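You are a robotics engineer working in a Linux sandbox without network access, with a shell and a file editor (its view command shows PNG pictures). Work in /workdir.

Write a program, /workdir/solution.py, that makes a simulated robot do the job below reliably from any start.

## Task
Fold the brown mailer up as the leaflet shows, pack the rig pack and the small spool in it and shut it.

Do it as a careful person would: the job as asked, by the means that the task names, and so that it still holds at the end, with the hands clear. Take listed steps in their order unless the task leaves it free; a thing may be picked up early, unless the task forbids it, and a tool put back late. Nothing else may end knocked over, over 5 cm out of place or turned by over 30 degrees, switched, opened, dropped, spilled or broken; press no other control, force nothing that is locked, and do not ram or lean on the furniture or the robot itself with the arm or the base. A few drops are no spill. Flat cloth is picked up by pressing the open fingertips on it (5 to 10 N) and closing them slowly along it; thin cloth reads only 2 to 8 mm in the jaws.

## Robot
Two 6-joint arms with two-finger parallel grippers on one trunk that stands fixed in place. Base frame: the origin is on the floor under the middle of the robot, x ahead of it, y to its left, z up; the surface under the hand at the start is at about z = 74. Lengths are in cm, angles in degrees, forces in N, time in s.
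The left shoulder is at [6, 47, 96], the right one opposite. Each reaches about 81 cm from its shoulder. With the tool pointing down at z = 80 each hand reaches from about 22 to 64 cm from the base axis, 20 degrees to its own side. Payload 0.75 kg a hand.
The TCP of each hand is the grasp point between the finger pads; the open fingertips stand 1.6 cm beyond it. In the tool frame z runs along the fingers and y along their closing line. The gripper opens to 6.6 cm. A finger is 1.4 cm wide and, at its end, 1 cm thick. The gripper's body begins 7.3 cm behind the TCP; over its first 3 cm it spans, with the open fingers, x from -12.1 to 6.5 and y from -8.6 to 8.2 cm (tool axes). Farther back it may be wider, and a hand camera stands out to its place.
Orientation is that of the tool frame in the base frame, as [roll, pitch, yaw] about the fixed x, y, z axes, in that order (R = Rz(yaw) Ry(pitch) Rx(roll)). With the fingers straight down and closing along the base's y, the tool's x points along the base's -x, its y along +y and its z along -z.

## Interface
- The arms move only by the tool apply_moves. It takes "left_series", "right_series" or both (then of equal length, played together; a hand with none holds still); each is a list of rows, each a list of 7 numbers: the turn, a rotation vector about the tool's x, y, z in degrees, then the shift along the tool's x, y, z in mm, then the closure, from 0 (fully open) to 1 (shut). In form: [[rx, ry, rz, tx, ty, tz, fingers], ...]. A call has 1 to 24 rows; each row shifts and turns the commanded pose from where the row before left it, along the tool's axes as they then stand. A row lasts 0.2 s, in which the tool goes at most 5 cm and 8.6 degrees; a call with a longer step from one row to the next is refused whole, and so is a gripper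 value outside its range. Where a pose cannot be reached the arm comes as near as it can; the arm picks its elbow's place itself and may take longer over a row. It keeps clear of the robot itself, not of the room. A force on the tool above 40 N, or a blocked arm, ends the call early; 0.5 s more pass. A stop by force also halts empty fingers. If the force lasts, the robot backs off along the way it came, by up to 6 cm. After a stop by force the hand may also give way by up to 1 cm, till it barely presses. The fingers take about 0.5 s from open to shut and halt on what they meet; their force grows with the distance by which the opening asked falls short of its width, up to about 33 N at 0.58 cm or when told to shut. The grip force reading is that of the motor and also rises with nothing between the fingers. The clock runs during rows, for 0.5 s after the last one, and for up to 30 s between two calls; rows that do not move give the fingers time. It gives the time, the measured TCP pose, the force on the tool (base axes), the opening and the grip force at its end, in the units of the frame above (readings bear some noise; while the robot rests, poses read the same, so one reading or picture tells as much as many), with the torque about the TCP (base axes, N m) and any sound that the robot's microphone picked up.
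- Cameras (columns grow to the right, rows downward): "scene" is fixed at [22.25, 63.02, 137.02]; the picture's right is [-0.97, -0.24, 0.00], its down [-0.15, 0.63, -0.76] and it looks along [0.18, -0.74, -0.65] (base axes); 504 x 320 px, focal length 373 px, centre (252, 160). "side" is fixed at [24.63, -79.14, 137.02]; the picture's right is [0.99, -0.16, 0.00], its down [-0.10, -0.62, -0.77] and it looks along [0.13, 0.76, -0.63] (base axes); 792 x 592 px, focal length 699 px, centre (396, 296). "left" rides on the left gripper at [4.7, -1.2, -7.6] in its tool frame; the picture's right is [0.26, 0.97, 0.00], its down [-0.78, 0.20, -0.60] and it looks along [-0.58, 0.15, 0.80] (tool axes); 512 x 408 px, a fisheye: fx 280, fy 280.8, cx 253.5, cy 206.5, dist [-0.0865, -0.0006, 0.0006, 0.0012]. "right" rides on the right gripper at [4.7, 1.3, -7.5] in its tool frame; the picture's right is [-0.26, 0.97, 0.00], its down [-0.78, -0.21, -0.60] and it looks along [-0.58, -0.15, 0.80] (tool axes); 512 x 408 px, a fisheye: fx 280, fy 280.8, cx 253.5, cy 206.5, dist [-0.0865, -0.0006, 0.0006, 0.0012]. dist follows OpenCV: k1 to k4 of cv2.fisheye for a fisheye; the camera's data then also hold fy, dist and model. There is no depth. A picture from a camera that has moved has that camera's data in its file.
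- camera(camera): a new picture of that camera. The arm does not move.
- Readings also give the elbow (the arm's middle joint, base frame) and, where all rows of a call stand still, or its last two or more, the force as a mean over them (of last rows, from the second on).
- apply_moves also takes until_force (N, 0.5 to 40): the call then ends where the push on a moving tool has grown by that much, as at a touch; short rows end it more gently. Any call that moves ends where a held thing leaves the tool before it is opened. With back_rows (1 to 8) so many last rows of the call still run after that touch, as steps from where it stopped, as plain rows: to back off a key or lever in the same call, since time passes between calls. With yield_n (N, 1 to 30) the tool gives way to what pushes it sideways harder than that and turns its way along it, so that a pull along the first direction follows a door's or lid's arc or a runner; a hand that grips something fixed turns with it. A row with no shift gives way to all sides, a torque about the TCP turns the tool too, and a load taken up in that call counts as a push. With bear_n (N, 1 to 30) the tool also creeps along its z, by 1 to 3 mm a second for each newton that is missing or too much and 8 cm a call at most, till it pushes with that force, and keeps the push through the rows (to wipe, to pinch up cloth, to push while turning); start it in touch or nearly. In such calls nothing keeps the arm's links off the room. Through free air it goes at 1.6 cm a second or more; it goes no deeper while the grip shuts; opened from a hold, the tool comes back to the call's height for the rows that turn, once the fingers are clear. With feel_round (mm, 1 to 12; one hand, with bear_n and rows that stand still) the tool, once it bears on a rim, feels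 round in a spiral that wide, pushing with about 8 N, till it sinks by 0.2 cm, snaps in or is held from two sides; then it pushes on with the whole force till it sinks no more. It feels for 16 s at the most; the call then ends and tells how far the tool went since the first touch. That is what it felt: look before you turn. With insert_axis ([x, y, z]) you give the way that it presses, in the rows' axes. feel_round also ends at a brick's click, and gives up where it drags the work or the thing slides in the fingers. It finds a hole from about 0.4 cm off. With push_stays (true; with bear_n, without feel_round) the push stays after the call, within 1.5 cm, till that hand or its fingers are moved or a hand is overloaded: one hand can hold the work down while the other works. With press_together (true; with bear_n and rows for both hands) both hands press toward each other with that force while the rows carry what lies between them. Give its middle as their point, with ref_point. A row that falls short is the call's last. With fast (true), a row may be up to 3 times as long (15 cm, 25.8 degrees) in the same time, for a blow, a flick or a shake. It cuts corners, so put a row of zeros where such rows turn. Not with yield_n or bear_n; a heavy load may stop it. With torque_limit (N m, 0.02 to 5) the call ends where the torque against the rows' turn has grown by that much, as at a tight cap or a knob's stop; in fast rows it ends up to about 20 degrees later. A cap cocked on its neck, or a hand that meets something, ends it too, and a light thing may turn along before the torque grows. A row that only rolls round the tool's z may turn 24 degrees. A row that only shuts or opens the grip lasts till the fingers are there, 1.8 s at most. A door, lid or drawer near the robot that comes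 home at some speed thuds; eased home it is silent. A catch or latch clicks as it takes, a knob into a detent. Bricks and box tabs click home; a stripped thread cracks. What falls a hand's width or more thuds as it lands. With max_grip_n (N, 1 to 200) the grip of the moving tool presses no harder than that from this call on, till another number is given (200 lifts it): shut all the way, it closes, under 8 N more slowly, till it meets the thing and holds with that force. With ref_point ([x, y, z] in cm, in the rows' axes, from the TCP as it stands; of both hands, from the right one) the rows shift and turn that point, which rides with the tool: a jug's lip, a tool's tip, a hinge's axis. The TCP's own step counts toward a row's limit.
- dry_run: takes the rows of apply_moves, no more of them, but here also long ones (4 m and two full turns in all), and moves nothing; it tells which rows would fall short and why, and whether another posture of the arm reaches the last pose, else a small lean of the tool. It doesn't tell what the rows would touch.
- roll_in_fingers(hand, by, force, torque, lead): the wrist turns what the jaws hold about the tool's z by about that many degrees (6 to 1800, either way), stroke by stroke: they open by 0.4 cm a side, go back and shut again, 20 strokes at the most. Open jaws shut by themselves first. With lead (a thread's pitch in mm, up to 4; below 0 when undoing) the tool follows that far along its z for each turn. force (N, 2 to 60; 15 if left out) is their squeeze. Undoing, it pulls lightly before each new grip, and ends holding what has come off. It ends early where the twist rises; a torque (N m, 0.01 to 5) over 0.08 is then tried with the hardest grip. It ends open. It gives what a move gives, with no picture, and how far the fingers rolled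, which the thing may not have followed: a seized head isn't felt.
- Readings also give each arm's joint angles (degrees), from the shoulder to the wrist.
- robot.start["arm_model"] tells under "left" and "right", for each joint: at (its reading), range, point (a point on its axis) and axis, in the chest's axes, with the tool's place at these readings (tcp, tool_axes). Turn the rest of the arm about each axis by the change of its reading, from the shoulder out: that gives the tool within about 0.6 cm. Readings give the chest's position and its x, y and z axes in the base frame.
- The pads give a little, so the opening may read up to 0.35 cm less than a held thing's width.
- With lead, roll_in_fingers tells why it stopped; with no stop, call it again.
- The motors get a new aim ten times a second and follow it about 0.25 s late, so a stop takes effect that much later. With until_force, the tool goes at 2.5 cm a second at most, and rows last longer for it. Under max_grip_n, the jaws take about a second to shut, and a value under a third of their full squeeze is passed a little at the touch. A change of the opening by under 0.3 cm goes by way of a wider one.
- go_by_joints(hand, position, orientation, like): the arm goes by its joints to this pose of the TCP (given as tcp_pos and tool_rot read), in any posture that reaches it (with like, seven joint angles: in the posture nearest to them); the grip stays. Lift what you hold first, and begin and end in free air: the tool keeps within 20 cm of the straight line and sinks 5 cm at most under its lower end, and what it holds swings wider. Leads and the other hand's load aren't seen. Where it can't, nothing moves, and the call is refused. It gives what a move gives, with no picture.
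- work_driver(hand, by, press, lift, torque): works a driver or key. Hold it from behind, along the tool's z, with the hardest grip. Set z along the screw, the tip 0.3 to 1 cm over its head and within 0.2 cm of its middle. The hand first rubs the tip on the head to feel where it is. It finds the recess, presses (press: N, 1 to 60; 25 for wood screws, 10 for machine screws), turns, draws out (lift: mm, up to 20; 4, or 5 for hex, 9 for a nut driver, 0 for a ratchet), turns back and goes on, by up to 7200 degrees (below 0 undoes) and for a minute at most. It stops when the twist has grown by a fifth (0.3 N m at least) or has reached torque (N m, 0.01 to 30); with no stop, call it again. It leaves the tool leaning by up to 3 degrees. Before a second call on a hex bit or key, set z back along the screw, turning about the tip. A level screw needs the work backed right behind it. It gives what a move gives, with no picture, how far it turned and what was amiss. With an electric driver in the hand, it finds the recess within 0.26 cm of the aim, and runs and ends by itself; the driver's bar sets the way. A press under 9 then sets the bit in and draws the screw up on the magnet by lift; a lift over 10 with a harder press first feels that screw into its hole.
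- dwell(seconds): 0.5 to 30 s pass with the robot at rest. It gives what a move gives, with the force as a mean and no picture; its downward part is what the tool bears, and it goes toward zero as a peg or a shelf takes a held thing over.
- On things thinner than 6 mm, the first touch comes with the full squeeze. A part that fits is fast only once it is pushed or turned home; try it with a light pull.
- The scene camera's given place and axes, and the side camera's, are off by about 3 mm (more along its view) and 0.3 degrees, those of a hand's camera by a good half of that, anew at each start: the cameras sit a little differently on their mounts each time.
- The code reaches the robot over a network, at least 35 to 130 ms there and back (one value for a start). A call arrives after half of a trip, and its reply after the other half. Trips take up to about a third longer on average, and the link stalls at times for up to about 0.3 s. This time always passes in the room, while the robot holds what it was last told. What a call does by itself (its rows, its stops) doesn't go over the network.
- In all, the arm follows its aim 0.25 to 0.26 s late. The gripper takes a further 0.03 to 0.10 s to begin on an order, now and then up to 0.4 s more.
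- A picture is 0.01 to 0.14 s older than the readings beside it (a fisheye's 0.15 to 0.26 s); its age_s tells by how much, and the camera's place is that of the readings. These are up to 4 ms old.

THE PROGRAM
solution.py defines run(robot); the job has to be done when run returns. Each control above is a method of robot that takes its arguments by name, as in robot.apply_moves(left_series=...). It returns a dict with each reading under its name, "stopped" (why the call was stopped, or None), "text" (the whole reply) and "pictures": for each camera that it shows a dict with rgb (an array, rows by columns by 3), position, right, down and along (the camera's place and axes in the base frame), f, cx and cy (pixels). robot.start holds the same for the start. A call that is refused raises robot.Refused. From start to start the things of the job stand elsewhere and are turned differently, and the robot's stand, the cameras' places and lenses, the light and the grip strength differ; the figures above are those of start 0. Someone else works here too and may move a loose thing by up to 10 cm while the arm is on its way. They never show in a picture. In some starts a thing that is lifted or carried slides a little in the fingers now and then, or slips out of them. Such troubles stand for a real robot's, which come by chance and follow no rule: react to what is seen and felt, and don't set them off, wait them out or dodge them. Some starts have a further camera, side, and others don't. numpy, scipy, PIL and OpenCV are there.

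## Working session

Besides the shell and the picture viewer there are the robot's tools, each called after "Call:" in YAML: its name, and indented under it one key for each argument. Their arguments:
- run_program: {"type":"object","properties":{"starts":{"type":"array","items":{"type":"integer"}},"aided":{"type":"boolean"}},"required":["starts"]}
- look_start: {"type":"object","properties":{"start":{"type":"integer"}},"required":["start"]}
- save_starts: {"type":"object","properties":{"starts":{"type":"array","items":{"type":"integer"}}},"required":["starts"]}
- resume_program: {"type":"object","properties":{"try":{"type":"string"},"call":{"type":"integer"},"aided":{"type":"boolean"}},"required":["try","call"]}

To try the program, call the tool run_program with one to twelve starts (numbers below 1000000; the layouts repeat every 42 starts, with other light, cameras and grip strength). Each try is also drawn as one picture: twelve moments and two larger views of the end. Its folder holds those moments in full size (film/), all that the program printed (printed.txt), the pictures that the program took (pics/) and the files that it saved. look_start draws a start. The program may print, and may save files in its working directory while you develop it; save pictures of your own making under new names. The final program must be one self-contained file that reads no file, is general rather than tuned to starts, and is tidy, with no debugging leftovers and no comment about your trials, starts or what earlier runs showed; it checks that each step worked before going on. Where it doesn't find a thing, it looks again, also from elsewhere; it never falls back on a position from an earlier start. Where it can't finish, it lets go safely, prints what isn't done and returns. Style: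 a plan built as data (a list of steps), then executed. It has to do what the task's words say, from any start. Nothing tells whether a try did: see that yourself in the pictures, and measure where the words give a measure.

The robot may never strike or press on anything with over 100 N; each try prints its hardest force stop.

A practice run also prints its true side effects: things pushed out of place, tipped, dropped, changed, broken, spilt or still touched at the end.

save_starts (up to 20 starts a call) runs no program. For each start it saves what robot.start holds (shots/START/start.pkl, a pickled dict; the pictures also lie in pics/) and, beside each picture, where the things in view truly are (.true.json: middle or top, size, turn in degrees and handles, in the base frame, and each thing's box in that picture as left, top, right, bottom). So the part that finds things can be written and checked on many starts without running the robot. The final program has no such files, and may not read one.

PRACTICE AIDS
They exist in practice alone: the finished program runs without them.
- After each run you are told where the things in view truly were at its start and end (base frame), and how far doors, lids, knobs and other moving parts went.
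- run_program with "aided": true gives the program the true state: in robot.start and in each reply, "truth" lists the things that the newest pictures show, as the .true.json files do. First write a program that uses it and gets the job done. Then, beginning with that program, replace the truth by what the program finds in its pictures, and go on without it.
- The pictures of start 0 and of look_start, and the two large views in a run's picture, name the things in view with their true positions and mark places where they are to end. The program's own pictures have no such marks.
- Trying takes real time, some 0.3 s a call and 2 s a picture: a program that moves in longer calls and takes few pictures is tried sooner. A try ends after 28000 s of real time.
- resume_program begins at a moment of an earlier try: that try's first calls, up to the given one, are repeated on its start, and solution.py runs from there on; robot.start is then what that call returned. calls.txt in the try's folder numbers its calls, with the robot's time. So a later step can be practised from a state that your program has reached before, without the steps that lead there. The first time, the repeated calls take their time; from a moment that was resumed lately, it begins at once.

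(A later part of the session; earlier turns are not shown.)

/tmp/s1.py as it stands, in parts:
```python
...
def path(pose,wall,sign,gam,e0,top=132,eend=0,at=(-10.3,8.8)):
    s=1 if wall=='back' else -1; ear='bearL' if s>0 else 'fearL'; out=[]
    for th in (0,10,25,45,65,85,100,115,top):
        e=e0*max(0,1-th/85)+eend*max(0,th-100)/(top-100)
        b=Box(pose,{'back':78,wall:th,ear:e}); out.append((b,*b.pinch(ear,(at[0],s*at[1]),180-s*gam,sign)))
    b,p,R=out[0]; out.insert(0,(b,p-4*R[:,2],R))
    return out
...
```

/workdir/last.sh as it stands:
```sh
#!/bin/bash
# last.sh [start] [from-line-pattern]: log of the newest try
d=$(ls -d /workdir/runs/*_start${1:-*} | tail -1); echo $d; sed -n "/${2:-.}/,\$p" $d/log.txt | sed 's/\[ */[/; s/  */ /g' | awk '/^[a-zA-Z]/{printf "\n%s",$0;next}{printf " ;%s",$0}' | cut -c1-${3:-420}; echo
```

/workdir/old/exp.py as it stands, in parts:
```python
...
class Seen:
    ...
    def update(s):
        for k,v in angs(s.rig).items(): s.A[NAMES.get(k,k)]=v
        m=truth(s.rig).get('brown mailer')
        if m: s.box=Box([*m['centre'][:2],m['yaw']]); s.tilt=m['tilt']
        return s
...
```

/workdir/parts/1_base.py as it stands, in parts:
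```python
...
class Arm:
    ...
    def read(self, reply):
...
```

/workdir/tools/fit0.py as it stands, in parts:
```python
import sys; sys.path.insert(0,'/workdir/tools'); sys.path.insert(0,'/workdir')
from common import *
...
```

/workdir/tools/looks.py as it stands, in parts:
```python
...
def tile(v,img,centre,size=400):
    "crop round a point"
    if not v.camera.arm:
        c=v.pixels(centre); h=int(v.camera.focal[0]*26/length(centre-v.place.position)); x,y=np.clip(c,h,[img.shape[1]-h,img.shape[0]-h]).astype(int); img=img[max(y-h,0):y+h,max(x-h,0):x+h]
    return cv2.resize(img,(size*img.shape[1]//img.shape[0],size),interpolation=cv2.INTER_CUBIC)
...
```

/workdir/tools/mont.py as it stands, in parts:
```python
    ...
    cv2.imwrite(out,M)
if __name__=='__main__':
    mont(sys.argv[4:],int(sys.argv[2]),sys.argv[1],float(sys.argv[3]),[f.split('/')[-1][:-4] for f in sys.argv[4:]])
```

Call:
run_program:
  starts: [5,21]
  aided: true

```text
start 5: the program ran to its end; ended at 685 s after 444 calls; force stops 1, the hardest at 45 N; side effects: none; picture: runs/081_start5/film.png
truly, at the start (base frame, cm): brown mailer middle [36.6, 16.7, 74.1], turned -69.0 degrees; rig pack middle [44.3, -14.1, 75.7], turned -111.0 degrees; brown mailer inside top [36.9, 16.8, 74.3], turned -69.0 degrees; small spool middle [35.6, -10.8, 75.7], turned -111.0 degrees; order board middle [40.1, -12.5, 74.4], turned -111.0 degrees; brown mailer right inner wall middle [43.2, -0.2, 74.1], turned to -0.0 degrees (shut 90.0, open 0.0); brown mailer right front ear middle [33.1, 3.8, 74.1], turned to -0.0 degrees (shut 90.0, open 0.0); brown mailer right wall top middle [42.0, 2.7, 74.1], turned to -0.0 degrees (shut 90.0, open 0.0); brown mailer left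 back ear middle [40.0, 29.6, 74.1], turned to 0.0 degrees (shut 90.0, open 0.0); brown mailer left outer wall middle [32.3, 27.6, 74.1], turned to -0.0 degrees (shut 90.0, open 0.0); brown mailer right outer wall middle [40.9, 5.8, 74.1], turned to -0.0 degrees (shut 90.0, open 0.0); brown mailer left wall top middle [31.1, 30.6, 74.1], turned to -0.0 degrees (shut 90.0, open 0.0); brown mailer back wall middle [44.1, 19.6, 74.1], turned to -0.0 degrees (shut 90.0, open 0.0); brown mailer left lid wing middle [47.8, 31.7, 74.1], turned to 0.0 degrees (shut 90.0, open 0.0); brown mailer left inner wall middle [29.9, 33.6, 74.1], turned to -0.0 degrees (shut 90.0, open 0.0); brown mailer left front ear middle [25.3, 23.8, 74.1], turned to -0.0 degrees (shut 90.0, open 0.0)
truly, at the end (base frame, cm): brown mailer middle [28.2, 11.3, 74.1], turned -101.0 degrees; rig pack middle [31.3, 14.3, 75.1], turned -11.0 degrees; brown mailer inside top [28.6, 11.2, 74.3], turned -101.0 degrees; small spool middle [35.6, -10.9, 75.7], turned -110.0 degrees; blue rig braid middle [37.0, -42.8, 75.0]; red rig braid middle [45.8, -41.9, 75.0]; red beaded hook middle [45.9, -31.2, 75.6], turned -76.0 degrees; blue beaded hook middle [36.2, -32.6, 75.6], turned -96.0 degrees; rig parts board middle [37.0, -42.5, 74.7], turned -90.0 degrees; red lead weight middle [46.0, -50.7, 75.7], turned -95.0 degrees; yellow rig braid middle [29.0, -41.3, 75.0]; blue lead weight middle [37.0, -52.2, 75.7], turned -80.0 degrees; yellow lead weight middle [29.6, -49.7, 75.7], turned -104.0 degrees; yellow beaded hook middle [27.7, -30.8, 75.6], turned -82.0 degrees; brown mailer left lid wing middle [29.7, 18.9, 81.8], turned to 87.8 degrees (shut 90.0, open 0.0); brown mailer left wall top middle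 [29.8, 19.7, 80.0], turned to 90.4 degrees (shut 90.0, open 0.0)
truly, parts that move: brown mailer right inner wall turns from 90 (shut) to 0 (open) degrees: -0 at the start, -0 to 112.5 on the way, 89.1 at the end; brown mailer right front ear turns from 90 (shut) to 0 (open) degrees: -0 at the start, -30 to 146.1 on the way, 89.4 at the end; brown mailer right wall top turns from 90 (shut) to 0 (open) degrees: -0 at the start, -0 to 97.5 on the way, 90.2 at the end; brown mailer left back ear turns from 90 (shut) to 0 (open) degrees: 0 at the start, -15.5 to 151.3 on the way, 89.4 at the end; brown mailer left outer wall turns from 90 (shut) to 0 (open) degrees: -0 at the start, -0 to 90.5 on the way, 89.5 at the end; brown mailer right outer wall turns from 90 (shut) to 0 (open) degrees: -0 at the start, -0.1 to 90.5 on the way, 89.5 at the end; brown mailer left wall top turns from 90 (shut) to 0 (open) degrees: -0 at the start, -0 to 98.1 on the way, 90.4 at the end; brown mailer back wall turns from 90 (shut) to 0 (open) degrees: -0 at the start, -0.3 to 131 on the way, 89.7 at the end
FAILED shutting the lid

start 21: the program ran to its end; ended at 695 s after 461 calls; force stops 1, the hardest at 40 N; side effects: none; picture: runs/081_start21/film.png
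truly, at the start (base frame, cm): brown mailer middle [33.6, 16.2, 74.1], turned -98.0 degrees; rig pack middle [47.9, -11.9, 75.7], turned 120.0 degrees; brown mailer inside top [34.0, 16.1, 74.3], turned -98.0 degrees; small spool middle [55.9, -7.2, 75.7], turned 120.0 degrees; blue lead weight middle [42.0, -57.2, 75.7], turned -80.0 degrees; yellow lead weight middle [34.6, -54.7, 75.7], turned -104.0 degrees; brown mailer front wall middle [25.7, 17.3, 74.1], turned to 0.0 degrees (shut 90.0, open 0.0); rig keeper middle [41.0, -83.0, 75.3], turned -90.0 degrees; brown mailer left front ear middle [27.3, 27.9, 74.1], turned to -0.0 degrees (shut 90.0, open 0.0); brown mailer back wall middle [41.6, 15.0, 74.1], turned to -0.0 degrees (shut 90.0, open 0.0); brown mailer right front ear middle [24.3, 6.7, 74.1], turned to -0.0 degrees (shut 90.0, open 0.0); brown mailer left outer wall middle [35.3, 27.8, 74.1], turned to -0.0 degrees (shut 90.0, open 0.0); brown mailer right outer wall middle [32.0, 4.5, 74.1], turned to -0.0 degrees (shut 90.0, open 0.0); red lead weight middle [51.0, -55.7, 75.7], turned -95.0 degrees; brown mailer left wall top middle [35.7, 31.0, 74.1], turned to -0.0 degrees (shut 90.0, open 0.0); brown mailer left back ear middle [43.0, 25.7, 74.1], turned to 0.0 degrees (shut 90.0, open 0.0)
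truly, at the end (base frame, cm): brown mailer middle [28.9, 12.1, 74.1], turned -104.0 degrees; rig pack middle [29.7, 15.7, 75.1], turned 164.0 degrees; brown mailer inside top [29.2, 12.0, 74.3], turned -104.0 degrees; small spool middle [27.7, 8.4, 75.1], turned 154.0 degrees; blue beaded hook middle [41.2, -37.6, 75.6], turned -96.0 degrees; yellow beaded hook middle [32.7, -35.8, 75.6], turned -82.0 degrees; red beaded hook middle [50.9, -36.2, 75.6], turned -76.0 degrees; blue rig braid middle [42.0, -47.8, 75.0]; yellow rig braid middle [34.0, -46.3, 75.0]; rig parts board middle [42.0, -47.5, 74.7], turned -90.0 degrees; red rig braid middle [50.8, -46.9, 75.0]; brown mailer left lid wing middle [31.2, 19.5, 82.2], turned to 88.2 degrees (shut 90.0, open 0.0); brown mailer left wall top middle [31.0, 20.3, 79.9], turned to 91.7 degrees (shut 90.0, open 0.0); yellow lead weight middle [34.6, -54.7, 75.7], turned -104.0 degrees; blue lead weight middle [42.0, -57.2, 75.7], turned -80.0 degrees; red lead weight middle [51.0, -55.7, 75.7], turned -95.0 degrees
truly, parts that move: brown mailer front wall turns from 90 (shut) to 0 (open) degrees: 0 at the start, 0 to 151.8 on the way, 84.2 at the end; brown mailer left front ear turns from 90 (shut) to 0 (open) degrees: -0 at the start, -39.4 to 144.2 on the way, 89.4 at the end; brown mailer back wall turns from 90 (shut) to 0 (open) degrees: -0 at the start, -0.1 to 134 on the way, 87.8 at the end; brown mailer right front ear turns from 90 (shut) to 0 (open) degrees: -0 at the start, -39.4 to 146.3 on the way, 89.4 at the end; brown mailer left outer wall turns from 90 (shut) to 0 (open) degrees: -0 at the start, -0 to 90.5 on the way, 89.5 at the end; brown mailer right outer wall turns from 90 (shut) to 0 (open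) degrees: -0 at the start, -0.1 to 90.4 on the way, 89.5 at the end; brown mailer left wall top turns from 90 (shut) to 0 (open) degrees: -0 at the start, -0 to 98.5 on the way, 91.7 at the end; brown mailer left back ear turns from 90 (shut) to 0 (open) degrees: 0 at the start, -13.4 to 162.5 on the way, 89.4 at the end
FAILED shutting the lid
```

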